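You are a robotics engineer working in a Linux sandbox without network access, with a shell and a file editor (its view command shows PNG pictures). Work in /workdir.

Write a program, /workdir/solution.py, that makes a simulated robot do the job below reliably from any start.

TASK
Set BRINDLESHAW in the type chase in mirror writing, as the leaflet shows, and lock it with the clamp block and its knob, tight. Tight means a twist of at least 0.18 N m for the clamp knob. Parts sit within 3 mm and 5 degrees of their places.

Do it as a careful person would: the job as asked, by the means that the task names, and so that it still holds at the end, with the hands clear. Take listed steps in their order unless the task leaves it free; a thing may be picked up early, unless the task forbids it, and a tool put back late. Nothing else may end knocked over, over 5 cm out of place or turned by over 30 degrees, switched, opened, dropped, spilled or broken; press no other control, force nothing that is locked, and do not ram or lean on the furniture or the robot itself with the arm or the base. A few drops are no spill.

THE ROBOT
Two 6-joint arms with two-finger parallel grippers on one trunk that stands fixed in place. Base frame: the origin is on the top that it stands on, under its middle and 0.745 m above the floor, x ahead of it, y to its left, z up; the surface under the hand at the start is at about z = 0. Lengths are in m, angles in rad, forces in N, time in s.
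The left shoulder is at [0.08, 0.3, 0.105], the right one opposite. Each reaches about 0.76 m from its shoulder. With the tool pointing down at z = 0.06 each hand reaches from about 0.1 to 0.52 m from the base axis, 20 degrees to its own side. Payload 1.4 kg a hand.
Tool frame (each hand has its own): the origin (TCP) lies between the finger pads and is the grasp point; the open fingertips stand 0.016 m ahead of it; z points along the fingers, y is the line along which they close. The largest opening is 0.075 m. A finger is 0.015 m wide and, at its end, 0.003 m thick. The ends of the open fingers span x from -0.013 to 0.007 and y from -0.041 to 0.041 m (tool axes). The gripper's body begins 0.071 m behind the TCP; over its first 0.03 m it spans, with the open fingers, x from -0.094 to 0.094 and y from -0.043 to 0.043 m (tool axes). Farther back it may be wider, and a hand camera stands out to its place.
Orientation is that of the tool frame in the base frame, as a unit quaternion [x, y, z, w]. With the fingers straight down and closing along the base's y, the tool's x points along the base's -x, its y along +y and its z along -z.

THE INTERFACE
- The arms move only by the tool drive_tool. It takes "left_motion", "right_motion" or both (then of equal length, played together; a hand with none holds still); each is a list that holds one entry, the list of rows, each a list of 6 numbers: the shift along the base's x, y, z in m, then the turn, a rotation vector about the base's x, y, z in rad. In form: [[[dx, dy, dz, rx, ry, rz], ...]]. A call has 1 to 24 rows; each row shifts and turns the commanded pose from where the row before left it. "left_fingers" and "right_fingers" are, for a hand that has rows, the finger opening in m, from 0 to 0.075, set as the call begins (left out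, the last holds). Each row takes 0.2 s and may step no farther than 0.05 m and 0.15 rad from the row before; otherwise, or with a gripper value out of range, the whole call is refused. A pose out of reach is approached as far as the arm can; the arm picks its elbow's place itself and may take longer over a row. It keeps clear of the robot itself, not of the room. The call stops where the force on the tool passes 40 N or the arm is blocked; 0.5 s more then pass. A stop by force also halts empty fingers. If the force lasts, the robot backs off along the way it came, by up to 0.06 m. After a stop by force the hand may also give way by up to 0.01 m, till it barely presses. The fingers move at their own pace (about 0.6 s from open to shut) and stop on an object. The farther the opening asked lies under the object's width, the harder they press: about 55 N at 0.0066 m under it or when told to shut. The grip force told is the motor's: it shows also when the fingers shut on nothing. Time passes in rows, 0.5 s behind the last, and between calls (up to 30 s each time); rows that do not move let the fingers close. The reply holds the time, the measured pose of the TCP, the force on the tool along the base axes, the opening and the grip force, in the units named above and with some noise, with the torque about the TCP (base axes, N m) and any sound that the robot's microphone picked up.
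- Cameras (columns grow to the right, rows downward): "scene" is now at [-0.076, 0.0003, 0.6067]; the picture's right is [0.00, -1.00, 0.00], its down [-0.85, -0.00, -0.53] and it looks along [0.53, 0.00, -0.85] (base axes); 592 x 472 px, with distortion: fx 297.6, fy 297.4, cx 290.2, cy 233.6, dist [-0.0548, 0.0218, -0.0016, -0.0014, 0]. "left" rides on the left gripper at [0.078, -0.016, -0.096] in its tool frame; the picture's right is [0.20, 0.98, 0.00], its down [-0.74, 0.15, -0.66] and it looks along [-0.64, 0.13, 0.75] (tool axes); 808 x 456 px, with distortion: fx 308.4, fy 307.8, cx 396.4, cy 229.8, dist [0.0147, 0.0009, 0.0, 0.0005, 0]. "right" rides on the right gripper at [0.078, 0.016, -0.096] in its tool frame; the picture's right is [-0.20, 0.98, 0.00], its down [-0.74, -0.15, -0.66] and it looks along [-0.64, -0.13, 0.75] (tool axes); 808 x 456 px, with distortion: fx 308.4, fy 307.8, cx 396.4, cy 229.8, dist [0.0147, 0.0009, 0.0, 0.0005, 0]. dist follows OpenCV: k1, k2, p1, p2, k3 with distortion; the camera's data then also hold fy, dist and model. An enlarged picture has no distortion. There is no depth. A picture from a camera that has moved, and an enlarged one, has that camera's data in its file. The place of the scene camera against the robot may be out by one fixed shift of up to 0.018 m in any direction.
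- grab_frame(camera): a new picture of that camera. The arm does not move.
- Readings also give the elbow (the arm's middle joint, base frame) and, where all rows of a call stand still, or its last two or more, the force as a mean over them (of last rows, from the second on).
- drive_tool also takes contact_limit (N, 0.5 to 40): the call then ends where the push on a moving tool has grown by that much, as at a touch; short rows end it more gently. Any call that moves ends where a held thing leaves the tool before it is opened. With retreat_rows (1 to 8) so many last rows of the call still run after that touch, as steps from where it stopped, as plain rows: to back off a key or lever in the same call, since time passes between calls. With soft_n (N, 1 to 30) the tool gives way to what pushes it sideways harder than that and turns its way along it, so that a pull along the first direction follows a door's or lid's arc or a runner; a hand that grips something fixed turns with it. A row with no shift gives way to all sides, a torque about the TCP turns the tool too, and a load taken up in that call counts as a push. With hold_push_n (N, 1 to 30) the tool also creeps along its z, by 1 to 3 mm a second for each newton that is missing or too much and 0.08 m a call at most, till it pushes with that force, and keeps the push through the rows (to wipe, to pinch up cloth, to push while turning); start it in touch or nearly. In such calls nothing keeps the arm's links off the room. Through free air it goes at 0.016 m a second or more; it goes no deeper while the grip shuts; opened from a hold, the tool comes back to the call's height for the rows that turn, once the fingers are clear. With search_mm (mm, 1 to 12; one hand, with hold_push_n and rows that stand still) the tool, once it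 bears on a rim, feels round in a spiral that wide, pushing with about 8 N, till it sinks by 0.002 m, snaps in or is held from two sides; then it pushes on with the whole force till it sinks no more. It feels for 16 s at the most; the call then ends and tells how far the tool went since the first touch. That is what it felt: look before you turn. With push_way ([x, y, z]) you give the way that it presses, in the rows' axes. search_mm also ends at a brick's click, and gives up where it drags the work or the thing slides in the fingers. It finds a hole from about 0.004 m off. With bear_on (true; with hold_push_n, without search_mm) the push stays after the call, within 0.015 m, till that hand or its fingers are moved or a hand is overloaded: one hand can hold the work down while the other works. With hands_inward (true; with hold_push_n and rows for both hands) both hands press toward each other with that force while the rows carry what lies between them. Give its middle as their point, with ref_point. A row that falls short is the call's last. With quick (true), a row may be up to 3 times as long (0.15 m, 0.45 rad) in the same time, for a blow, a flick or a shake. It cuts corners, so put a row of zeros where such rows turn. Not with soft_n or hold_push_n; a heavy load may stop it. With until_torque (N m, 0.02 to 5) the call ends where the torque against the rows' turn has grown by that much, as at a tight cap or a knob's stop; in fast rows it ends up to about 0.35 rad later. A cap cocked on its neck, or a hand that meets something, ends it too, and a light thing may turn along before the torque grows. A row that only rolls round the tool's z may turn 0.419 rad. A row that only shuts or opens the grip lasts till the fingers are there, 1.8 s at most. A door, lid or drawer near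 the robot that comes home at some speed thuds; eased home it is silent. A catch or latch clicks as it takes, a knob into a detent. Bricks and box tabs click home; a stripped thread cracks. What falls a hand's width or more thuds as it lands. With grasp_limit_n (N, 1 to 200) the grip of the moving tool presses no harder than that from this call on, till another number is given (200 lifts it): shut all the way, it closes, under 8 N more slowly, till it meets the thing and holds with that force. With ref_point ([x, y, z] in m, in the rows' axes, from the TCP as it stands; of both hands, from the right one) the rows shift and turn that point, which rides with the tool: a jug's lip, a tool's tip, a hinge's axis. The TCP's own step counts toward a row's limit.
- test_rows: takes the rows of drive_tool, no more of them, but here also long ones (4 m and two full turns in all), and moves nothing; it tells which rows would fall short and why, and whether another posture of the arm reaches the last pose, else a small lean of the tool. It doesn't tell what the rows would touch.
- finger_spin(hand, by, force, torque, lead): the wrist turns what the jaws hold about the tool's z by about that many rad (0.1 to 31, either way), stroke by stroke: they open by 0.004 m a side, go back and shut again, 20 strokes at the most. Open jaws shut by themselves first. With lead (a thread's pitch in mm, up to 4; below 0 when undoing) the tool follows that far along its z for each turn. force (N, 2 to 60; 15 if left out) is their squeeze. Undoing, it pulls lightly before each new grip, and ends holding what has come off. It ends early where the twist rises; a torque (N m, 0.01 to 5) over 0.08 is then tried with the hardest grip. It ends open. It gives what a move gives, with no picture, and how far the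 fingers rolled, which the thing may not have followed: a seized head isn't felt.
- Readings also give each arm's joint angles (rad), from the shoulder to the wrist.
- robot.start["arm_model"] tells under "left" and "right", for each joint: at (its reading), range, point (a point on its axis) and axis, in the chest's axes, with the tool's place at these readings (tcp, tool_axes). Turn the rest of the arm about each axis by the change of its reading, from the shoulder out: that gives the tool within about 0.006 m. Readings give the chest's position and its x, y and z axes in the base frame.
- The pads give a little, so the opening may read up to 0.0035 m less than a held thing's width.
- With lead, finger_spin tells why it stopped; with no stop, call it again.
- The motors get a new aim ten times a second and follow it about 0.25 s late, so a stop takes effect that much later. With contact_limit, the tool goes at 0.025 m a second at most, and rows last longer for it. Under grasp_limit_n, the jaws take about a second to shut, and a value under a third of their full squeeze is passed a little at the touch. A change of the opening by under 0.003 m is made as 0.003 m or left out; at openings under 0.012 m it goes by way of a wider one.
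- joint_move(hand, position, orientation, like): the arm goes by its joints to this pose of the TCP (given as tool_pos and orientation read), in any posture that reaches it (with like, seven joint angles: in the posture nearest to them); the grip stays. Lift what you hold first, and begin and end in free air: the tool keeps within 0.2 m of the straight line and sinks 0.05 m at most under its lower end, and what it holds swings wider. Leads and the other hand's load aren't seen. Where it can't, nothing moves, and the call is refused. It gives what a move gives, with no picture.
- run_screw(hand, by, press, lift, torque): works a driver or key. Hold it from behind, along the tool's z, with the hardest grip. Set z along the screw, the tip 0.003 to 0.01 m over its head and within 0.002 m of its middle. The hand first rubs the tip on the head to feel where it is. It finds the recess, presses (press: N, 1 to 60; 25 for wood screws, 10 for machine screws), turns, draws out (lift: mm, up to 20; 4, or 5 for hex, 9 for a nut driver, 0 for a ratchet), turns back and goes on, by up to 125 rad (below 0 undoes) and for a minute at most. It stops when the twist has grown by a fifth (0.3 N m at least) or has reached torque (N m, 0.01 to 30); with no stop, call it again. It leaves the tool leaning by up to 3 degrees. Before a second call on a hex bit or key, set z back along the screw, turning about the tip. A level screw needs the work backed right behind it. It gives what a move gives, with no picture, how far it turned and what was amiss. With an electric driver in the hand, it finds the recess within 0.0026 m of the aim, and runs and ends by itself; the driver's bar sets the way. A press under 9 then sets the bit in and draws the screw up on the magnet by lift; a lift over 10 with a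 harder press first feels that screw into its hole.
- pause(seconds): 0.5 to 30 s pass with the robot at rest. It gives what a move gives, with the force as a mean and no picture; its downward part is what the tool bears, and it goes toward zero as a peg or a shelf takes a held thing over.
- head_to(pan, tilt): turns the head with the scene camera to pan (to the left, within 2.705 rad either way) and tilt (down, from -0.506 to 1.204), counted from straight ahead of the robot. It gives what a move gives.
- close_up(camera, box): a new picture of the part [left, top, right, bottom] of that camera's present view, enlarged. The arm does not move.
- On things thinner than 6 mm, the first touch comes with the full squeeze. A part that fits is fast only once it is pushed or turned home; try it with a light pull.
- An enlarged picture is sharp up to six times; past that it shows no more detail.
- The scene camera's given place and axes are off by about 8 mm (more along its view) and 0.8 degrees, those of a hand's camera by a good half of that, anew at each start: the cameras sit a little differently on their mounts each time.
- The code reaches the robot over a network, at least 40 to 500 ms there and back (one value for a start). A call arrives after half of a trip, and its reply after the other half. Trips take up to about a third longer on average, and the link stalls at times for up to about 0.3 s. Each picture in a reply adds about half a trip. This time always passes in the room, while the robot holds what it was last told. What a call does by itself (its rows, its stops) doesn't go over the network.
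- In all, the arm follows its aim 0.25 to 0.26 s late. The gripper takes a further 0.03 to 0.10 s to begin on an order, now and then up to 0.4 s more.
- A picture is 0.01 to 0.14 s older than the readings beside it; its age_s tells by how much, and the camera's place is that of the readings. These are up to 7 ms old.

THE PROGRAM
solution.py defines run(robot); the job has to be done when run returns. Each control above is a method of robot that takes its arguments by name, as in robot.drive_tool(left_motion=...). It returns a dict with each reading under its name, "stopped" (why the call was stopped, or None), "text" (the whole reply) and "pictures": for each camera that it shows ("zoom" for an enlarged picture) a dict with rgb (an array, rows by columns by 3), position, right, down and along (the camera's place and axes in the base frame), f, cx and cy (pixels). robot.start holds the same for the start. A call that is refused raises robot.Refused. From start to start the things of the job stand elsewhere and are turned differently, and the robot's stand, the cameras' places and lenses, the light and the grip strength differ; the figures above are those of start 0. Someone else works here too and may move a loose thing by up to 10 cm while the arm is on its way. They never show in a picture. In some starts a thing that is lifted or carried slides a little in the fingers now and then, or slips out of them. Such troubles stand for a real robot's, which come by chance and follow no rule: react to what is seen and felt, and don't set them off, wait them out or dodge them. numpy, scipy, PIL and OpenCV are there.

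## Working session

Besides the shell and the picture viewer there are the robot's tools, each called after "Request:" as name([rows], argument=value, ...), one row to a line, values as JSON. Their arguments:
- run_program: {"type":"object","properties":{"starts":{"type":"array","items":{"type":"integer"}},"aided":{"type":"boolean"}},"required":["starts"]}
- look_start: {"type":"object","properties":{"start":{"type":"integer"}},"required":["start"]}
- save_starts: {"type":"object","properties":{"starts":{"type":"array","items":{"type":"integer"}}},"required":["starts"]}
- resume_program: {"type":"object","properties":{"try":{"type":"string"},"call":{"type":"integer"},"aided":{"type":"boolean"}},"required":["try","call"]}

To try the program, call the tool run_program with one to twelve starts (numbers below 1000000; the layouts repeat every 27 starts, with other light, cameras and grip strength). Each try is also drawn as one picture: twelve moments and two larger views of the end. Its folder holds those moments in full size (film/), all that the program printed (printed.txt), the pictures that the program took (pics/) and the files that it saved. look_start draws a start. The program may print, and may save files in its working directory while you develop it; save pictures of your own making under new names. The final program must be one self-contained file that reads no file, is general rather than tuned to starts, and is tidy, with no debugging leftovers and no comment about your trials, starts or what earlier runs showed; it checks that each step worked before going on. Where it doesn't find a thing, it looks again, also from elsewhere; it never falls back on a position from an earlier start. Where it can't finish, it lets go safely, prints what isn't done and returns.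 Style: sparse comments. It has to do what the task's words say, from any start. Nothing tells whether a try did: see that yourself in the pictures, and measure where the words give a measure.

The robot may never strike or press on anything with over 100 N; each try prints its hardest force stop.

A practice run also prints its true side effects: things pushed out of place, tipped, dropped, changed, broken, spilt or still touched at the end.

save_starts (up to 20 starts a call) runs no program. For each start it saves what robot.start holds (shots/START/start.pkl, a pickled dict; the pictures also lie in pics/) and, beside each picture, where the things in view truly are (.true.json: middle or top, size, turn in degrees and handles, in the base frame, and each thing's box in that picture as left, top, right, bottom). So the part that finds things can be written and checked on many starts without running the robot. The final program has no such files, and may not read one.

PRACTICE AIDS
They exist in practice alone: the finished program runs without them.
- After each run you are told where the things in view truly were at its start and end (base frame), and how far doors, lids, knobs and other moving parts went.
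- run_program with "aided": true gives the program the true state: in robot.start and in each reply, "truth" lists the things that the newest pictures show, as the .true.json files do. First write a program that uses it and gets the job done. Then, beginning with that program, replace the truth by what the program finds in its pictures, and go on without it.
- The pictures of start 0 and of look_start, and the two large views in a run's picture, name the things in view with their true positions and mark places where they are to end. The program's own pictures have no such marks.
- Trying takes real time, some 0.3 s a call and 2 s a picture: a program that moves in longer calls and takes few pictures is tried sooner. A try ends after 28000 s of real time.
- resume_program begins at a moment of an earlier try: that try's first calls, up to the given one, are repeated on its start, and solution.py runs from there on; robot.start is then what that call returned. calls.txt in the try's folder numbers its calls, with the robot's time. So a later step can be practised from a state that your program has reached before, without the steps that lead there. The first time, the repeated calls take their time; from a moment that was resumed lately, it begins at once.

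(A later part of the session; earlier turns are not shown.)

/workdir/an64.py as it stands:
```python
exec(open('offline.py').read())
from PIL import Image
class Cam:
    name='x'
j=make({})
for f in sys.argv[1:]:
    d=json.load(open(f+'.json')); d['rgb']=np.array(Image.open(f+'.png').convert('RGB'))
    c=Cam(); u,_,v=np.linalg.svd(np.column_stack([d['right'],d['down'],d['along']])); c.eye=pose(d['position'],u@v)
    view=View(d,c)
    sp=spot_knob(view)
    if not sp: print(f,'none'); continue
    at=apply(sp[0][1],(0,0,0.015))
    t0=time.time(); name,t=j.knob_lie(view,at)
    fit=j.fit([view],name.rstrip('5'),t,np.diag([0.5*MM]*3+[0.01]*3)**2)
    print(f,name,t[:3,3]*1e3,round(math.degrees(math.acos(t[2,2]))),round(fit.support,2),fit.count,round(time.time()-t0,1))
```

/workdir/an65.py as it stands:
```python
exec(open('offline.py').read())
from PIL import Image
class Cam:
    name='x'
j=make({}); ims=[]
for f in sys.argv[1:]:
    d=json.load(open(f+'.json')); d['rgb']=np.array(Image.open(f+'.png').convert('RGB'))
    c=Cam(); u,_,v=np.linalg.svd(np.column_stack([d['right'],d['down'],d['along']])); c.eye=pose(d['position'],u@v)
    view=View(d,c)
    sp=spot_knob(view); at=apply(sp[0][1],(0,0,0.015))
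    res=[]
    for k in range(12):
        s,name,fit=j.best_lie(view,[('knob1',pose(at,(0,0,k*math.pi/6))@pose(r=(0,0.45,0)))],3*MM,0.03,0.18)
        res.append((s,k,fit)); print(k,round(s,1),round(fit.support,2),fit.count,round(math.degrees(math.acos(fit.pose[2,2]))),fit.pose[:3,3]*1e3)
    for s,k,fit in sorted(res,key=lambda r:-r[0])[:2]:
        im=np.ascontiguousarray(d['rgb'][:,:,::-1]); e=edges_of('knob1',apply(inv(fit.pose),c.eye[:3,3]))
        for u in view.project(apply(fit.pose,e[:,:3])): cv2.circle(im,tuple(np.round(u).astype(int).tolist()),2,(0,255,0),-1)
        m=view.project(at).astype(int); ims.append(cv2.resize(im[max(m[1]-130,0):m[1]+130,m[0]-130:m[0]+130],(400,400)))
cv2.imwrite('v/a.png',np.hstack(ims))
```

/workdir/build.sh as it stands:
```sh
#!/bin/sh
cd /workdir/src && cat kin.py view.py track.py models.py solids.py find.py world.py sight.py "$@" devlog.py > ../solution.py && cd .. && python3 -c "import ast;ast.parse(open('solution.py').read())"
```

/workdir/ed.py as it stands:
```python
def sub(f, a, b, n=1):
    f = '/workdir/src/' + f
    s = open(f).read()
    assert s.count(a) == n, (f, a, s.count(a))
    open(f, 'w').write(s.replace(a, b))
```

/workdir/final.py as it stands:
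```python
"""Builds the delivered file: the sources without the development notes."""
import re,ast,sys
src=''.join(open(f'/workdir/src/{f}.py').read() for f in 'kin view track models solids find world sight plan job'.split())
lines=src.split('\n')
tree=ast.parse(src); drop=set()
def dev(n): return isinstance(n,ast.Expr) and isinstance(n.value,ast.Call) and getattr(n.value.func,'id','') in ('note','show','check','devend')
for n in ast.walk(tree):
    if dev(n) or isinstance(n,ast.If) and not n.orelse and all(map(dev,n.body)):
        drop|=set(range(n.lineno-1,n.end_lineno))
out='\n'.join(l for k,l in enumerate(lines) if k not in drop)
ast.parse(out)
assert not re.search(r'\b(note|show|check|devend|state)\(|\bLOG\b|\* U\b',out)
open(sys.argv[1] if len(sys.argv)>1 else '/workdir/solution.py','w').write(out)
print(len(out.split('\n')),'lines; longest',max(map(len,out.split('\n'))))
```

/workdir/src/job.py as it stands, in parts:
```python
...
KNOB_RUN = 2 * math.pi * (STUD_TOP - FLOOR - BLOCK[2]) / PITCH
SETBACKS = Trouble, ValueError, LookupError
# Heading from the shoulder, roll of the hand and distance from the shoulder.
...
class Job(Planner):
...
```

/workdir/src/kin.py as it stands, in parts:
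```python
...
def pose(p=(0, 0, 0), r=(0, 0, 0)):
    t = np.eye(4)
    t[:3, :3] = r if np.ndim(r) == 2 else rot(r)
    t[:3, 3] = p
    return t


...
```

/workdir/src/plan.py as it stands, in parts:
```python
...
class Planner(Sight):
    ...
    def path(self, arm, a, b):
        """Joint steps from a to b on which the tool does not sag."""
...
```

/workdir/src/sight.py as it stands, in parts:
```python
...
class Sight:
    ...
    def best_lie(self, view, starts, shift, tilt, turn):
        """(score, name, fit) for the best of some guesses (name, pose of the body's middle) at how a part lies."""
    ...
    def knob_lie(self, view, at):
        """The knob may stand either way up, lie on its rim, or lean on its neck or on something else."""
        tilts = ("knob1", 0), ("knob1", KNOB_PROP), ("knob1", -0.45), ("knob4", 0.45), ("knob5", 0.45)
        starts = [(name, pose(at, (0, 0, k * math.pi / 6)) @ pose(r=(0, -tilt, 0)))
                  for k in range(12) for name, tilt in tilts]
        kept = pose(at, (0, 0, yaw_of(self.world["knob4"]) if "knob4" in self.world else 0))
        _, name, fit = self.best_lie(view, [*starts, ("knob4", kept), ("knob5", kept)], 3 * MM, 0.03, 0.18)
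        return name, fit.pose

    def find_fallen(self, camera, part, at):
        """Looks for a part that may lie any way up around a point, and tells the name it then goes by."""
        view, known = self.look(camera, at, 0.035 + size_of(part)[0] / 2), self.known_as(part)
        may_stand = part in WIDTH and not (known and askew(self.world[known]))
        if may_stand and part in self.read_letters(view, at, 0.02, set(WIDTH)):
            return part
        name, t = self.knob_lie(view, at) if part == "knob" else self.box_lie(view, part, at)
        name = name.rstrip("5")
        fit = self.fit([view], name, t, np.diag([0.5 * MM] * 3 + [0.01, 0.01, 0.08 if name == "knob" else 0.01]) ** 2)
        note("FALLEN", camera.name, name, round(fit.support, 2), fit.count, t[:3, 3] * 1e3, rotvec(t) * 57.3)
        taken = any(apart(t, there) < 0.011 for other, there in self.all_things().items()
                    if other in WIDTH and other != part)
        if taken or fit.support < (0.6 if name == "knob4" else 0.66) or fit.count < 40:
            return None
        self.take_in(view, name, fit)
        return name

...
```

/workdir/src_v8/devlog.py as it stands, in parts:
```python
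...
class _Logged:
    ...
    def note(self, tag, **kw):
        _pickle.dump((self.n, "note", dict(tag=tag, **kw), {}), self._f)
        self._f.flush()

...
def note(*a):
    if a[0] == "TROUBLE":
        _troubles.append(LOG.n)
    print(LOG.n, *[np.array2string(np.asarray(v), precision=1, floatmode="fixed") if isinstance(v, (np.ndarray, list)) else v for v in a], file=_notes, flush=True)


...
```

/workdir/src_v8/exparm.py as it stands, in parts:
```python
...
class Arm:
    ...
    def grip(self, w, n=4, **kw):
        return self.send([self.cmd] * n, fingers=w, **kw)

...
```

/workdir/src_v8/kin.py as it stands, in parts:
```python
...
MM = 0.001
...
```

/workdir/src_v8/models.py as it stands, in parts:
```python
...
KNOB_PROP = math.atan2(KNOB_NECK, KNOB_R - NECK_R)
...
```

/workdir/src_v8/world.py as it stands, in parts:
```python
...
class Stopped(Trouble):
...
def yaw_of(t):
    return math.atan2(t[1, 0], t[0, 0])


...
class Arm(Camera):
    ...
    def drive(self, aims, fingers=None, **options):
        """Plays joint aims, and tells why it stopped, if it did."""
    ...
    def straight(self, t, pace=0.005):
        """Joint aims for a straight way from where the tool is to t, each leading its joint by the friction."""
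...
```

View /workdir/v/a.png

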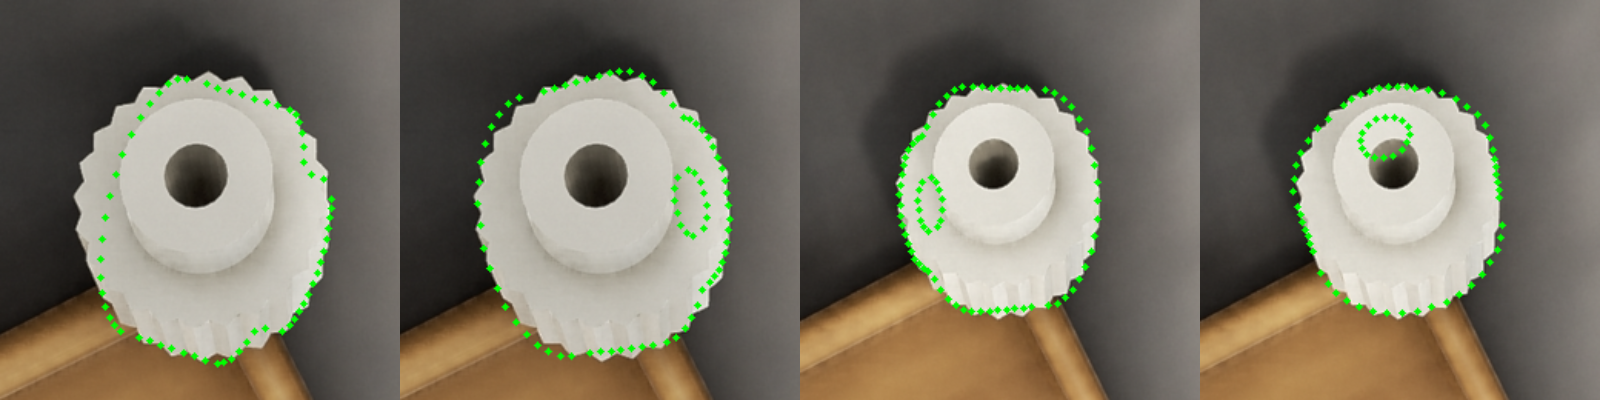

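```bash
cd /workdir; cat > /tmp/e.py <<'E'
import sys; sys.path.insert(0,'/workdir')
from ed import sub
sub('sight.py','''        tilts = ("knob1", 0), ("knob1", KNOB_PROP), ("knob1", -0.45), ("knob4", 0.45), ("knob5", 0.45)
        starts = [(name, pose(at, (0, 0, k * math.pi / 6)) @ pose(r=(0, -tilt, 0)))
                  for k in range(12) for name, tilt in tilts]
        kept = pose(at, (0, 0, yaw_of(self.world["knob4"]) if "knob4" in self.world else 0))
        _, name, fit = self.best_lie(view, [*starts, ("knob4", kept), ("knob5", kept)], 3 * MM, 0.03, 0.18)
        return name, fit.pose
''','''        def tilted(*lies):
            return [(name, pose(at, (0, 0, k * math.pi / 6)) @ pose(r=(0, -tilt, 0)))
                    for k in range(12) for name, tilt in lies]
        kept = pose(at, (0, 0, yaw_of(self.world["knob4"]) if "knob4" in self.world else 0))
        starts = tilted(("knob1", 0), ("knob1", KNOB_PROP)) + [("knob4", kept), ("knob5", kept)]
        found = [self.best_lie(view, starts, 3 * MM, 0.03, 0.18)]
        if found[0][2].support < 0.66:
            found.append(self.best_lie(view, tilted(("knob1", -0.6), ("knob4", 0.5), ("knob5", 0.4)), 3 * MM, 0.15, 0.18))
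        _, name, fit = max(found, key=lambda f: f[0])
        return name, fit.pose
''')
E
python3 /tmp/e.py; python3 an64.py runs/029_start84/pics/12{19,26,45,52}_zoom; sed -i "s/0,0.45,0)))\],3\*MM,0.03/0,0.6,0)))],3*MM,0.15/" an65.py;  python3 an65.py runs/029_start84/pics/12{19,26}_zoom | sort -k2 -n -r | head -5; sed -n 1,142p src/track.py
```

```text
runs/029_start84/pics/1219_zoom knob1 [ 192.543 -166.223    8.596] 44 0.68 55 4.9
runs/029_start84/pics/1226_zoom knob1 [ 192.044 -172.144   10.269] 47 0.66 68 4.4
runs/029_start84/pics/1245_zoom knob1 [ 193.193 -163.725    8.647] 47 0.62 68 4.9
runs/029_start84/pics/1252_zoom knob1 [ 191.974 -170.559    7.647] 44 0.67 68 3.4
0 6.3 0.67 68 47 [ 192.044 -172.144   10.269]
11 6.2 0.67 67 44 [ 192.811 -166.501    9.555]
11 5.8 0.7 55 44 [ 192.543 -166.223    8.596]
0 4.5 0.64 68 45 [ 191.571 -169.956    9.091]
9 -2.9 0.53 76 46 [ 210.666 -159.413    8.547]


# Edge samples are rows of (point, tangent, colour change to the tangent's left; zeros for any change).
def edge(a, b, step, change=(0, 0, 0), trim=0.0008):
    a, b = np.asarray(a, float), np.asarray(b, float)
    length = np.linalg.norm(b - a)
    n = max(int((length - 2 * trim) / step), 0) + 1
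    way = (b - a) / length
    s = (np.arange(n) + 0.5) / n * (length - 2 * trim) + trim
    return np.column_stack([a + s[:, None] * way, np.tile(np.r_[way, change], (n, 1))])


def shadowed(points, eye, boxes):
    hit = np.zeros(len(points), bool)
    for frame, low, high in boxes:
        back = inv(frame)
        p = apply(back, points)
        d = apply(back, eye) - p
        d[np.abs(d) < 1e-9] = 1e-9
        a, b = (np.asarray(low) - p) / d, (np.asarray(high) - p) / d
        near, far = np.minimum(a, b).max(1), np.maximum(a, b).min(1)
        hit |= (near < far) & (far > 0) & (near < 1)
    return hit


def shifted(t, d, pivot):
    """The pose t after a small shift and turn d, in its own axes and about pivot."""
    m = rot(d[3:])
    return t @ pose(d[:3] + pivot - m @ pivot, m)


def difference(a, b, pivot):
    d = inv(a) @ b
    return np.r_[apply(d, pivot) - pivot, rotvec(d)]


class Scan:
    """Edge strength across each model edge, and how the edges move with the pose."""
    STEP, GRAIN = 0.5, 0.06

    def __init__(self, view, model, t, pivot, cov, widest):
        seen = inv(view.eye) @ t
        e = model(inv(seen)[:3, 3])
        p = apply(seen, e[:, :3])
        uv = view.pixels(p)
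        keep = view.inside(uv, 4) & (p[:, 2] > 0.03)
        if keep.any():
            keep &= view.sample(uv[None], view.hidden)[0] < 0.5
        e, p, uv = e[keep], p[keep], uv[keep]
        self.count, self.crosswise = len(e), np.abs(e[:, 3]) < 0.9
        if not self.count:
            return
        grad = np.stack([view.pixels(p + 1e-5 * seen[:3, k]) - uv for k in range(3)], -1) / 1e-5
        along = np.einsum("nik,nk->ni", grad, e[:, 3:6])
        along /= np.linalg.norm(along, axis=1, keepdims=True) + 1e-9
        self.normal = np.column_stack([along[:, 1], -along[:, 0]])
        g = np.einsum("ni,nik->nk", self.normal, grad)
        self.jac = np.column_stack([g, np.cross(e[:, :3] - pivot, g)])
        self.scale = np.median(np.linalg.norm(g, axis=1))
        spread = np.sqrt(np.einsum("ni,ij,nj->n", self.jac, cov, self.jac))
        self.half = int(np.clip(3 * np.percentile(spread, 97), 3, widest) / self.STEP) + 4
        s = np.arange(-self.half, self.half + 1) * self.STEP
        line = uv[:, None] + self.normal[:, None] * s[:, None]
        colour = sum(view.sample(line + along[:, None] * k, view.root) for k in (-1.5, 0, 1.5)) / 3
        change = gaussian_filter1d(colour, 1.6, axis=1, order=1, mode="nearest") / self.STEP
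        signed = np.maximum(np.einsum("nsc,nc->ns", change, e[:, 6:9]), 0)
        strength = np.where(e[:, 6:9].any(1)[:, None], signed, np.linalg.norm(change, axis=2) / 1.7)
        shown = view.inside(line, 2) & (view.sample(line, view.hidden) < 0.5)
        a, b, c = strength[:, :-2], strength[:, 1:-1], strength[:, 2:]
        self.peak = np.where((b > a) & (b >= c) & shown[:, 1:-1], b * b / (b * b + self.GRAIN ** 2), 0)
        self.peak[self.peak < 0.25] = 0
        self.offset = s[1:-1] + self.STEP * 0.5 * (a - c) / np.minimum(a - 2 * b + c, -1e-6)
        self.peak *= np.sqrt(b / (maximum_filter1d(b, 11, axis=1) + 1e-6))

    def field(self, blur):
        s = (np.arange(self.peak.shape[1]) - self.half + 1) * self.STEP
        out = np.zeros_like(self.peak)
        rows = np.arange(self.count)
        for j in np.argsort(-self.peak, axis=1)[:, :8].T:
            bump = np.exp(-0.5 * ((s - self.offset[rows, j][:, None]) / blur) ** 2)
            out = np.maximum(out, self.peak[rows, j][:, None] * bump)
        return out

    def score(self, field, d):
        j = np.rint(d @ self.jac.T / self.STEP).astype(int) + self.half - 1
        return field[np.arange(self.count), np.clip(j, 0, field.shape[1] - 1)].sum(1)

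    def match(self, d, blur):
        miss = self.offset - (self.jac @ d)[:, None]
        w = self.peak * np.exp(-0.5 * np.minimum((miss / blur) ** 2, 60))
        j = w.argmax(1)
        rows = np.arange(self.count)
        return miss[rows, j], w[rows, j]


# Support is the share of the edges that were found; ends is that share of those which cross the model's x.
Fit = namedtuple("Fit", "pose info pull support ends count")


def track(views, model, t, cov, pivot=(0, 0, 0), widest=30, rounds=3):
    """Fits a model's edges to pictures, from the pose t with covariance cov."""
    pivot = np.asarray(pivot, float)
    rng = np.random.default_rng(0)
    first, prior, open_cov = t, np.linalg.inv(cov), cov
    for turn in range(rounds):
        scans = [s for s in (Scan(v, model, t, pivot, open_cov, widest) for v in views) if s.count]
        count = sum(s.count for s in scans)
        if count < 8:
            return Fit(first, np.zeros((6, 6)), np.zeros(6), 0.0, 0.0, count)
        gone = difference(first, t, pivot)
        worth = min(1.0, 40 / count)
        best, cloud = np.zeros(6), open_cov
        for _ in range(7):
            spread = np.median(np.concatenate([np.einsum("ni,ij,nj->n", s.jac, cloud, s.jac) for s in scans])) ** 0.5
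            if spread < 0.7:
                break
            d = best + rng.standard_normal((700, 6)) @ np.linalg.cholesky(cloud).T
            d[0] = best
            value = worth * sum(s.score(s.field(max(0.9, 0.35 * spread)), d) for s in scans)
            value -= 0.15 * np.einsum("ni,ij,nj->n", d + gone, prior, d + gone)
            top = d[np.argsort(-value)[:30]]
            best = top[:4].mean(0)
            cloud = 0.85 * (top - best).T @ (top - best) / len(top) + 0.1 * cloud
        if turn < rounds - 1:
            fields = [s.field(1.0) for s in scans]
            steps = np.linspace(-3, 3, 121)[:, None]
            for way in np.diag(np.sqrt(np.diag(open_cov))):
                d = best + steps * way
                value = worth * sum(s.score(f, d) for s, f in zip(scans, fields))
                best = d[np.argmax(value - 0.15 * np.einsum("ni,ij,nj->n", d + gone, prior, d + gone))]
        for blur in (2.0, 1.5, 1.2, 1.0, 0.8, 0.8):
            info, pull = np.zeros((6, 6)), np.zeros(6)
            for s in scans:
                miss, w = s.match(best, blur)
                info += (s.jac.T * w) @ s.jac * worth / 0.25
                pull += s.jac.T @ (w * miss) * worth / 0.25
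            best = best + np.linalg.solve(info + prior, pull - prior @ (best + gone))
        t = shifted(t, best, pivot)
        open_cov = np.linalg.inv(info / 300 + prior) + 0.15 * np.diag(np.diag(cov)) * (turn == 0)
    found = np.concatenate([s.match(best, math.hypot(0.8, 0.15 * MM * s.scale))[1] for s in scans])
    ends = found[np.concatenate([s.crosswise for s in scans])]
    return Fit(t, info, prior @ difference(first, t, pivot), found.mean(), ends.sum() / max(len(ends), 8), count)
```

View /workdir/v/a.png

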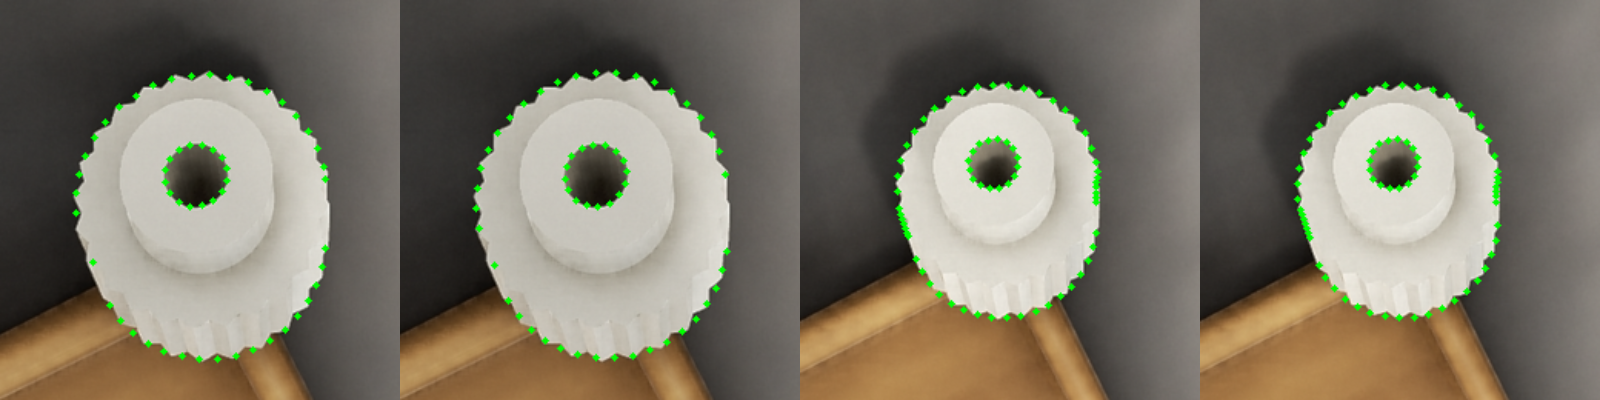

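```bash
cd /workdir; cat > /tmp/e.py <<'E'
import sys; sys.path.insert(0,'/workdir')
from ed import sub
sub('sight.py','''(0.6 if name == "knob4" else 0.66)''','''(0.6 if part == "knob" else 0.66)''')
sub('sight.py','''            found.append(self.best_lie(view, tilted(("knob1", -0.6), ("knob4", 0.5), ("knob5", 0.4)), 3 * MM, 0.15, 0.18))
''','''            starts = tilted(("knob1", -0.6), ("knob4", 0.5), ("knob5", 0.4))
            found.append(self.best_lie(view, starts, 3 * MM, 0.15, 0.18))
''')
E
python3 /tmp/e.py
cat > src/droptest3.py <<'E'


PARTS = tuple("BRINDL")
_rng = np.random.default_rng()
_todo = set("RNDL")
_approach = Job.approach


def _dropping(self, arm, t):
    _approach(self, arm, t)
    name = arm.holds
    if name in _todo:
        _todo.discard(name)
        off = np.array([_rng.uniform(-0.014, 0.001), _rng.uniform(0.002, 0.012) * _rng.choice([-1, 1]), 0])
        note("DROPPING", name, off * 1e3)
        arm.drive(arm.straight(pose(self.world["chase"][:3, :3] @ off) @ arm.tool, 0.01))
        arm.grip(arm.opening + 0.012)
        raise Stopped("test drop")


Job.approach = _dropping
E
./build.sh plan.py job.py droptest3.py
```

```text
(no output)
```

Request:
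run_program(starts=[81,88,99,96,84,93], aided=true)

```text
start 81: the program ran to its end; ended at 729 s after 434 calls; force stops 0; side effects: none; picture: runs/030_start81/film.png
truly, at the start (base frame, m): type chase middle [0.193, 0.12, 0.02], turned -75.0 degrees; letter b type middle [0.209, -0.255, 0.016], turned -101.0 degrees; letter r type middle [0.389, 0.195, 0.016], turned -91.0 degrees; letter i type middle [0.336, 0.271, 0.016], turned -91.0 degrees; letter n type middle [0.219, -0.206, 0.016], turned -101.0 degrees; letter d type middle [0.272, -0.217, 0.016], turned -101.0 degrees; letter l type middle [0.262, -0.266, 0.016], turned -101.0 degrees; letter e type middle [0.391, 0.345, 0.016], turned -91.0 degrees; letter s type middle [0.282, -0.168, 0.016], turned -101.0 degrees; letter h type middle [0.39, 0.245, 0.016], turned -91.0 degrees; letter a type middle [0.337, 0.321, 0.016], turned -91.0 degrees; letter w type middle [0.336, 0.221, 0.016], turned -91.0 degrees; clamp block middle [0.419, -0.031, 0.011], turned 20.0 degrees; clamp knob middle [0.241, -0.074, 0.009], turned 82.0 degrees; letter t type middle [0.391, 0.295, 0.016], turned -91.0 degrees; left type tray middle [0.363, 0.27, 0.006], turned -91.0 degrees
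truly, at the end (base frame, m): type chase middle [0.193, 0.12, 0.02], turned -75.0 degrees; letter b type middle [0.22, 0.018, 0.024], turned -75.0 degrees; letter r type middle [0.216, 0.031, 0.024], turned -75.0 degrees; letter i type middle [0.213, 0.043, 0.024], turned -75.0 degrees; letter n type middle [0.21, 0.055, 0.024], turned -75.0 degrees; letter d type middle [0.206, 0.07, 0.024], turned -75.0 degrees; letter l type middle [0.203, 0.084, 0.024], turned -75.0 degrees; letter e type middle [0.391, 0.345, 0.016], turned -91.0 degrees; letter s type middle [0.282, -0.168, 0.016], turned -101.0 degrees; letter h type middle [0.39, 0.245, 0.016], turned -91.0 degrees; letter a type middle [0.337, 0.321, 0.016], turned -91.0 degrees; letter w type middle [0.336, 0.221, 0.016], turned -91.0 degrees; clamp block middle [0.419, -0.031, 0.011], turned 20.0 degrees; clamp knob middle [0.241, -0.074, 0.009], turned 82.0 degrees; letter c type middle [0.252, -0.315, 0.016], turned -101.0 degrees; right type tray middle [0.24, -0.236, 0.006], turned -101.0 degrees
BRINDLESHAW is set and the knob is tight.
real seconds 628 cpu 63 calls 434 troubles at [122, 214, 275, 341]

start 88: the program ran to its end; ended at 702 s after 472 calls; force stops 0; side effects: none; picture: runs/030_start88/film.png
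truly, at the start (base frame, m): type chase middle [0.243, 0.211, 0.02], turned -82.0 degrees; letter b type middle [0.131, -0.079, 0.016], turned -87.0 degrees; letter i type middle [0.2, 0.485, 0.016], turned -74.0 degrees; letter n type middle [0.129, -0.029, 0.016], turned -87.0 degrees; letter d type middle [0.182, -0.026, 0.016], turned -87.0 degrees; letter l type middle [0.185, -0.076, 0.016], turned -87.0 degrees; letter e type middle [0.231, 0.571, 0.016], turned -74.0 degrees; letter s type middle [0.18, 0.024, 0.016], turned -87.0 degrees; letter a type middle [0.186, 0.533, 0.016], turned -74.0 degrees; clamp block middle [0.427, 0.262, 0.011], turned -117.0 degrees; clamp knob middle [0.379, 0.164, 0.009], turned 48.0 degrees; leaflet middle [0.588, 0.197, 0.133], turned -89.0 degrees; left type tray middle [0.226, 0.492, 0.006], turned -74.0 degrees; letter c type middle [0.187, -0.126, 0.016], turned -87.0 degrees; letter t type middle [0.245, 0.523, 0.016], turned -74.0 degrees; right type tray middle [0.157, -0.052, 0.006], turned -87.0 degrees
truly, at the end (base frame, m): type chase middle [0.243, 0.211, 0.02], turned -82.0 degrees; letter b type middle [0.258, 0.106, 0.024], turned -81.0 degrees; letter r type middle [0.256, 0.12, 0.024], turned -81.0 degrees; letter i type middle [0.254, 0.132, 0.024], turned -81.0 degrees; letter n type middle [0.252, 0.145, 0.024], turned -81.0 degrees; letter d type middle [0.25, 0.162, 0.024], turned -82.0 degrees; letter l type middle [0.248, 0.175, 0.024], turned -82.0 degrees; letter s type middle [0.18, 0.024, 0.016], turned -87.0 degrees; letter h type middle [0.258, 0.475, 0.016], turned -74.0 degrees; letter w type middle [0.213, 0.436, 0.016], turned -74.0 degrees; clamp block middle [0.427, 0.262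, 0.011], turned -117.0 degrees; clamp knob middle [0.379, 0.164, 0.009], turned 48.0 degrees; left type tray middle [0.226, 0.492, 0.006], turned -74.0 degrees; letter c type middle [0.187, -0.126, 0.016], turned -87.0 degrees; right type tray middle [0.157, -0.052, 0.006], turned -87.0 degrees
BRINDLESHAW is set and the knob is tight.
real seconds 716 cpu 125 calls 472 troubles at [124, 257, 326, 345, 408, 425]

start 99: the program ran to its end; ended at 1257 s after 624 calls; force stops 0; side effects: none; picture: runs/030_start99/film.png
truly, at the start (base frame, m): type chase middle [0.245, -0.218, 0.02], turned 124.0 degrees; letter b type middle [0.202, 0.132, 0.016], turned 79.0 degrees; letter r type middle [0.06, -0.459, 0.016], turned 94.0 degrees; letter i type middle [0.119, -0.53, 0.016], turned 94.0 degrees; letter n type middle [0.192, 0.083, 0.016], turned 79.0 degrees; letter d type middle [0.139, 0.094, 0.016], turned 79.0 degrees; letter l type middle [0.149, 0.143, 0.016], turned 79.0 degrees; letter e type middle [0.07, -0.608, 0.016], turned 94.0 degrees; letter s type middle [0.129, 0.045, 0.016], turned 79.0 degrees; letter h type middle [0.064, -0.508, 0.016], turned 94.0 degrees; letter a type middle [0.122, -0.58, 0.016], turned 94.0 degrees; letter w type middle [0.116, -0.48, 0.016], turned 94.0 degrees; clamp knob middle [0.06, -0.094, 0.009], turned -91.0 degrees; letter c type middle [0.159, 0.192, 0.016], turned 79.0 degrees; right type tray middle [0.17, 0.113, 0.006], turned 79.0 degrees; left type tray middle [0.092, -0.532, 0.006], turned 94.0 degrees
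truly, at the end (base frame, m): type chase middle [0.245, -0.218, 0.02], turned 124.0 degrees; letter b type middle [0.185, -0.131, 0.024], turned 124.0 degrees; letter r type middle [0.193, -0.143, 0.024], turned 124.0 degrees; letter i type middle [0.2, -0.153, 0.024], turned 124.0 degrees; letter n type middle [0.207, -0.163, 0.024], turned 124.0 degrees; letter d type middle [0.216, -0.176, 0.024], turned 124.0 degrees; letter l type middle [0.224, -0.188, 0.024], turned 125.0 degrees; letter e type middle [0.07, -0.608, 0.016], turned 94.0 degrees; letter s type middle [0.129, 0.045, 0.016], turned 79.0 degrees; letter h type middle [0.064, -0.508, 0.016], turned 94.0 degrees; letter a type middle [0.122, -0.58, 0.016], turned 94.0 degrees; letter w type middle [0.116, -0.48, 0.016], turned 94.0 degrees; clamp block middle [0.216, -0.404, 0.011], turned 151.0 degrees; clamp knob middle [0.06, -0.094, 0.009], turned -91.0 degrees; left type tray middle [0.092, -0.532, 0.006], turned 94.0 degrees; letter t type middle [0.067, -0.558, 0.016], turned 94.0 degrees
BRINDLESHAW is set and the knob is tight.
real seconds 1074 cpu 216 calls 624 troubles at [116, 145, 151, 297, 322, 335, 349, 452, 551, 572, 584]

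start 96: the program ran to its end; ended at 1164 s after 690 calls; force stops 0; side effects: none; picture: runs/030_start96/film.png
truly, at the start (base frame, m): type chase middle [0.151, 0.075, 0.02], turned -100.0 degrees; letter b type middle [0.312, -0.317, 0.016], turned -56.0 degrees; letter r type middle [0.271, 0.319, 0.016], turned -95.0 degrees; letter n type middle [0.284, -0.276, 0.016], turned -56.0 degrees; letter d type middle [0.329, -0.246, 0.016], turned -56.0 degrees; letter l type middle [0.357, -0.287, 0.016], turned -56.0 degrees; letter e type middle [0.284, 0.469, 0.016], turned -95.0 degrees; letter s type middle [0.301, -0.204, 0.016], turned -56.0 degrees; letter h type middle [0.275, 0.369, 0.016], turned -95.0 degrees; letter w type middle [0.219, 0.349, 0.016], turned -95.0 degrees; clamp block middle [0.402, 0.206, 0.011], turned 151.0 degrees; clamp knob middle [0.353, 0.143, 0.009], turned -129.0 degrees; letter c type middle [0.385, -0.329, 0.016], turned -56.0 degrees; right type tray middle [0.321, -0.281, 0.006], turned -56.0 degrees; letter t type middle [0.28, 0.419, 0.016], turned -95.0 degrees; left type tray middle [0.251, 0.396, 0.006], turned -95.0 degrees
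truly, at the end (base frame, m): type chase middle [0.151, 0.075, 0.02], turned -100.0 degrees; letter b type middle [0.133, -0.03, 0.024], turned -100.0 degrees; letter r type middle [0.135, -0.016, 0.024], turned -100.0 degrees; letter i type middle [0.137, -0.004, 0.024], turned -100.0 degrees; letter n type middle [0.139, 0.009, 0.024], turned -100.0 degrees; letter d type middle [0.142, 0.024, 0.024], turned -100.0 degrees; letter l type middle [0.145, 0.038, 0.024], turned -101.0 degrees; letter e type middle [0.284, 0.469, 0.016], turned -95.0 degrees; letter s type middle [0.301, -0.204, 0.016], turned -56.0 degrees; letter h type middle [0.275, 0.369, 0.016], turned -95.0 degrees; letter a type middle [0.228, 0.448, 0.016], turned -95.0 degrees; letter w type middle [0.219, 0.349, 0.016], turned -95.0 degrees; clamp block middle [0.402, 0.206, 0.011], turned 151.0 degrees; clamp knob middle [0.353, 0.143, 0.009], turned -129.0 degrees; letter t type middle [0.28, 0.419, 0.016], turned -95.0 degrees; left type tray middle [0.251, 0.396, 0.006], turned -95.0 degrees
BRINDLESHAW is set and the knob is tight.
real seconds 1043 cpu 218 calls 690 troubles at [98, 105, 183, 194, 206, 214, 340, 358, 370, 456, 471, 485, 587, 598]

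start 84: the program ran to its end; ended at 1446 s after 771 calls; force stops 0; side effects: none; picture: runs/030_start84/film.png
truly, at the start (base frame, m): type chase middle [0.226, -0.002, 0.02], turned 34.0 degrees; letter b type middle [0.263, -0.308, 0.016], turned -82.0 degrees; letter r type middle [0.408, 0.223, 0.016], turned -91.0 degrees; letter i type middle [0.355, 0.299, 0.016], turned -91.0 degrees; letter n type middle [0.256, -0.259, 0.016], turned -82.0 degrees; letter d type middle [0.31, -0.251, 0.016], turned -82.0 degrees; letter l type middle [0.317, -0.301, 0.016], turned -82.0 degrees; letter e type middle [0.411, 0.373, 0.016], turned -91.0 degrees; letter s type middle [0.303, -0.202, 0.016], turned -82.0 degrees; letter h type middle [0.409, 0.273, 0.016], turned -91.0 degrees; letter a type middle [0.356, 0.349, 0.016], turned -91.0 degrees; letter w type middle [0.355, 0.249, 0.016], turned -91.0 degrees; clamp block middle [0.413, -0.1, 0.011], turned -58.0 degrees; clamp knob middle [-0.005, -0.146, 0.009], turned 95.0 degrees; letter t type middle [0.41, 0.323, 0.016], turned -91.0 degrees; left type tray middle [0.382, 0.299, 0.006], turned -91.0 degrees
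truly, at the end (base frame, m): type chase middle [0.226, -0.002, 0.02], turned 34.0 degrees; letter b type middle [0.314, 0.057, 0.024], turned 34.0 degrees; letter r type middle [0.302, 0.049, 0.024], turned 34.0 degrees; letter i type middle [0.292, 0.043, 0.024], turned 34.0 degrees; letter n type middle [0.281, 0.036, 0.024], turned -146.0 degrees; letter d type middle [0.267, 0.026, 0.024], turned 34.0 degrees; letter l type middle [0.255, 0.018, 0.024], turned 34.0 degrees; letter e type middle [0.411, 0.373, 0.016], turned -91.0 degrees; letter s type middle [0.303, -0.202, 0.016], turned -82.0 degrees; letter h type middle [0.409, 0.273, 0.016], turned -91.0 degrees; letter a type middle [0.356, 0.349, 0.016], turned -91.0 degrees; letter w type middle [0.355, 0.249, 0.016], turned -91.0 degrees; clamp block middle [0.413, -0.1, 0.011], turned -58.0 degrees; clamp knob middle [-0.005, -0.146, 0.009], turned 95.0 degrees; letter c type middle [0.324, -0.35, 0.016], turned -82.0 degrees; right type tray middle [0.287, -0.28, 0.006], turned -82.0 degrees
BRINDLESHAW is set and the knob is tight.
real seconds 1244 cpu 262 calls 771 troubles at [122, 295, 316, 341, 451, 561, 595]

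start 93: the program ran to its end; ended at 1093 s after 568 calls; force stops 0; side effects: none; picture: runs/030_start93/film.png
truly, at the start (base frame, m): type chase middle [0.183, 0.163, 0.02], turned -99.0 degrees; letter b type middle [0.132, -0.146, 0.016], turned -90.0 degrees; letter r type middle [0.179, 0.449, 0.016], turned -121.0 degrees; letter i type middle [0.171, 0.541, 0.016], turned -121.0 degrees; letter n type middle [0.132, -0.096, 0.016], turned -90.0 degrees; letter d type middle [0.186, -0.096, 0.016], turned -90.0 degrees; letter l type middle [0.186, -0.146, 0.016], turned -90.0 degrees; letter e type middle [0.256, 0.578, 0.016], turned -121.0 degrees; letter s type middle [0.186, -0.046, 0.016], turned -90.0 degrees; letter h type middle [0.205, 0.492, 0.016], turned -121.0 degrees; letter a type middle [0.196, 0.584, 0.016], turned -121.0 degrees; letter w type middle [0.146, 0.498, 0.016], turned -121.0 degrees; clamp block middle [0.388, 0.33, 0.011], turned -108.0 degrees; clamp knob middle [0.305, 0.061, 0.009], turned 63.0 degrees; leaflet middle [0.548, 0.276, 0.133], turned -96.0 degrees; letter c type middle [0.185, -0.196, 0.016], turned -90.0 degrees
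truly, at the end (base frame, m): type chase middle [0.183, 0.163, 0.02], turned -99.0 degrees; letter b type middle [0.166, 0.059, 0.024], turned -99.0 degrees; letter r type middle [0.167, 0.073, 0.024], turned -99.0 degrees; letter i type middle [0.17, 0.085, 0.024], turned -99.0 degrees; letter n type middle [0.172, 0.097, 0.024], turned 81.0 degrees; letter d type middle [0.174, 0.112, 0.024], turned -99.0 degrees; letter l type middle [0.176, 0.127, 0.024], turned -100.0 degrees; letter s type middle [0.186, -0.046, 0.016], turned -90.0 degrees; clamp block middle [0.388, 0.33, 0.011], turned -108.0 degrees; clamp knob middle [0.305, 0.061, 0.009], turned 63.0 degrees; left type tray middle [0.194, 0.527, 0.006], turned -121.0 degrees; letter c type middle [0.186, -0.196, 0.016], turned -90.0 degrees; right type tray middle [0.159, -0.121, 0.006], turned -90.0 degrees; leaflet middle [0.548, 0.276, 0.133], turned -96.0 degrees
BRINDLESHAW is set and the knob is tight.
real seconds 884 cpu 137 calls 568 troubles at [136, 247, 327, 349, 354, 362, 367, 465, 493]
```

```bash
cd /workdir; for s in 88 99 96 84 93; do echo == $s; grep -E "TROUBLE|ASKEW|gripped|relay [A-Z][0-9]" runs/030_start$s/notes.txt | awk '/gripped/{if(p)print; p=0; next} {p=/ASKEW/; print}' | cut -c1-110 | grep -v "test drop"; done | head -120
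```

```text
== 88
131 ASKEW R3 9423 [  1.7 -39.5   8.7] [263.4 135.5  19.2]
139 gripped 0.0136 40.1
333 ASKEW D 8647 [-30.7  24.8 -72.7] [242.6 169.0  17.5]
343 gripped 0.0276 35.7
345 TROUBLE Trouble('D is not seen in the hand')
416 ASKEW L 10060 [-32.0  27.2 -78.4] [241.4 174.2  17.4]
423 gripped 0.0283 41.8
425 TROUBLE Trouble('L is not seen in the hand')
== 99
122 relay R3 right 0.3 [ 2.2 -2.2 -0.0] 0.08 [180.0 -60.0]
145 TROUBLE Trouble('R3 lies elsewhere')
151 TROUBLE Trouble('R3 is not where it was')
297 TROUBLE Stopped('stopped in row 6 (left hand): the held thing left the tool; the commanded pose is now the
329 ASKEW N1 6479 [-17.4  30.6  44.1] [ 223.5 -188.4   -5.7]
329 relay N1 right 8.53 [-0.0  2.4  0.0] 0.11 [180.0 -60.0]
335 TROUBLE Trouble('N1 is not where it was')
349 TROUBLE Trouble('N is not where it was')
356 ASKEW N3 9219 [ -52.8  -16.8 -137.4] [ 202.1 -170.0   18.2]
356 relay N3 right 1.2 [-1.8 -1.8  0.7] 0.41 [180.0 -60.0]
459 ASKEW D1 10838 [-13.1  40.2  36.8] [ 217.6 -189.1   17.3]
459 relay D1 right 2.46 [1.8 1.8 0.7] 0.42 [180.0 -60.0]
558 ASKEW L3 8551 [ -46.3  -12.8 -138.8] [ 226.7 -203.2   17.1]
558 relay L3 right 3.52 [ 1.8 -1.8 -0.7] 0.14 [180.0 -60.0]
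572 TROUBLE Trouble('L3 is not seen in the hand')
584 TROUBLE Trouble('L lies another way up')
== 96
98 TROUBLE Trouble('B is not under the hand')
105 TROUBLE Trouble('B is not where it was')
191 ASKEW R3 8802 [ -5.9 -37.7 -15.1] [158.7  14.0  19.6]
194 TROUBLE Trouble('R3 is not where it was')
204 ASKEW R1 6605 [ -6.2 -36.7 -15.8] [159.4  15.6  19.9]
206 ASKEW R3 12553 [ -1.4 -43.8 -14.0] [158.4  16.2  23.0]
206 TROUBLE Trouble('R lies another way up')
214 ASKEW R1 10493 [ -4.0 -44.6 -14.7] [159.6  17.0  22.7]
214 TROUBLE Trouble('R lies another way up')
219 ASKEW R1 553 [ -5.4 -30.3 -16.6] [156.0  16.2  19.6]
223 gripped 0.0138 46.1
347 ASKEW N3 7444 [ -4.3 -35.8 -13.9] [158.8  22.6  18.6]
347 relay N3 left 3.11 [-1.8 -1.8  0.7] 0.09 [220.0 -40.0]
358 TROUBLE Trouble('N3 is not seen in the hand')
370 TROUBLE Trouble('N3 is not where it was')
462 ASKEW D 7593 [-26.0  30.9 -95.3] [147.7  34.3  17.7]
469 gripped 0.0281 54.0
471 TROUBLE Trouble('D is not seen in the hand')
485 TROUBLE Trouble('D is not where it was')
593 ASKEW L2 334 [-1.8 -9.8 -9.3] [159.4  62.0  18.6]
598 ASKEW L2 48 [ 0.4 -3.8 -9.4] [155.8  62.8  21.8]
598 TROUBLE Trouble('L2 lies elsewhere')
601 relay L2 left 0.62 [2.2 2.2 0.0] 0.09 [240.0  40.0]
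== 84
130 ASKEW R1 8793 [-21.4 -36.7 -53.1] [294.8  40.9  19.7]
130 relay R1 left 1.23 [ 1.8 -1.8 -0.7] 0.09 [240.0 120.0]
303 ASKEW N4 10019 [-38.8 -11.5  31.7] [262.8  25.4  16.9]
303 relay N4 left 2.88 [-2.4 -0.0  0.0] 0.08 [220.0 100.0]
316 TROUBLE Stopped('stopped in row 3 (left hand): the held thing left the tool; the commanded pose is now the
325 relay N0 left 0.3 [ 2.2 -2.2 -0.0] 0.12 [280.0 160.0]
341 TROUBLE Stopped('stopped in row 6 (left hand): the held thing left the tool; the commanded pose is now the
349 relay N0 left 0.33 [0.0 3.1 0.0] 0.25 [340.0 -40.0]
460 ASKEW D3 12282 [ 43.7 -29.3 105.4] [248.8  29.4  19.9]
460 relay D3 left 2.84 [ 1.8 -1.8 -0.7] 0.11 [240.0 140.0]
569 ASKEW L3 11648 [ 45.6 -24.2 117.2] [237.9  24.8  19.8]
569 relay L3 left 1.22 [ 1.8 -1.8 -0.7] 0.12 [240.0 140.0]
595 TROUBLE Trouble('L3 is not where it was')
683 relay L3 right 0.31 [0.0 3.1 0.0] 0.23 [ 240.0 -100.0]
== 93
334 ASKEW D4 8749 [ 2.2 36.7 -7.0] [165.3 116.3  16.4]
334 relay D4 left 3.98 [1.8 1.8 0.7] 0.09 [260.0 120.0]
349 TROUBLE Trouble('D4 is not alone between the fingers')
352 relay D4 left 3.99 [0.0 2.8 0.0] 0.22 [260.0 120.0]
354 ASKEW D4 93 [-3.2  6.1 -7.9] [169.0 118.8  13.9]
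354 TROUBLE Trouble('D4 lies elsewhere')
356 relay D4 left 0.76 [2.2 2.2 0.0] 0.09 [260.0 120.0]
362 TROUBLE Trouble('D4 is not alone between the fingers')
365 relay D4 left 1.19 [2.2 2.2 0.0] 0.09 [260.0 120.0]
367 ASKEW D1 311 [ 14.3   3.1 171.6] [165.1 119.5  17.9]
367 TROUBLE Trouble('D lies another way up')
369 relay D1 left 0.96 [ 2.2 -2.2 -0.0] 0.17 [240.0  40.0]
472 ASKEW L4 10499 [ 3.1 40.0 -8.1] [166.2 130.5  17.6]
472 relay L4 left 2.57 [1.8 1.8 0.7] 0.09 [260.0 120.0]
493 TROUBLE Trouble('L lies another way up')
```

```bash
cd /workdir; cat > /tmp/e.py <<'E'
import sys; sys.path.insert(0,'/workdir')
from ed import sub
sub('job.py','SETBACKS = Trouble, ValueError, LookupError','SETBACKS = Trouble, ValueError, LookupError, cv2.error')
E
python3 /tmp/e.py; python3 final.py; python3 lint.py solution.py; rm -rf src_v8; cp -r src src_v8; cp solution.py sol_final_v8.py; head -20 solution.py; md5sum solution.py
```

```text
2252 lines; longest 120
unused top ['run']
unused methods []
unused attrs set()
undefined c top
undefined w top
undefined pitch top
undefined turn top
undefined a top
undefined b top
unused in card_edges {'eye'}
"""Sets BRINDLESHAW in the type chase and locks it with the clamp block and its knob.

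Things are found by colour and then fitted by their edges. One belief holds their poses together with the errors of the
arms and the head, and every move is corrected by what the hand's camera sees.
"""
import math
from collections import Counter, namedtuple
from contextlib import suppress
from copy import copy
from functools import lru_cache
from itertools import islice, permutations, takewhile

import cv2
import numpy as np
from numpy.lib.stride_tricks import sliding_window_view
from scipy.ndimage import gaussian_filter1d, maximum_filter1d
from scipy.spatial.transform import Rotation

MM = 0.001
SIDE = {"left": 1.0, "right": -1.0}
5d4522077f737397eda1c04ce39b4765  solution.py
```

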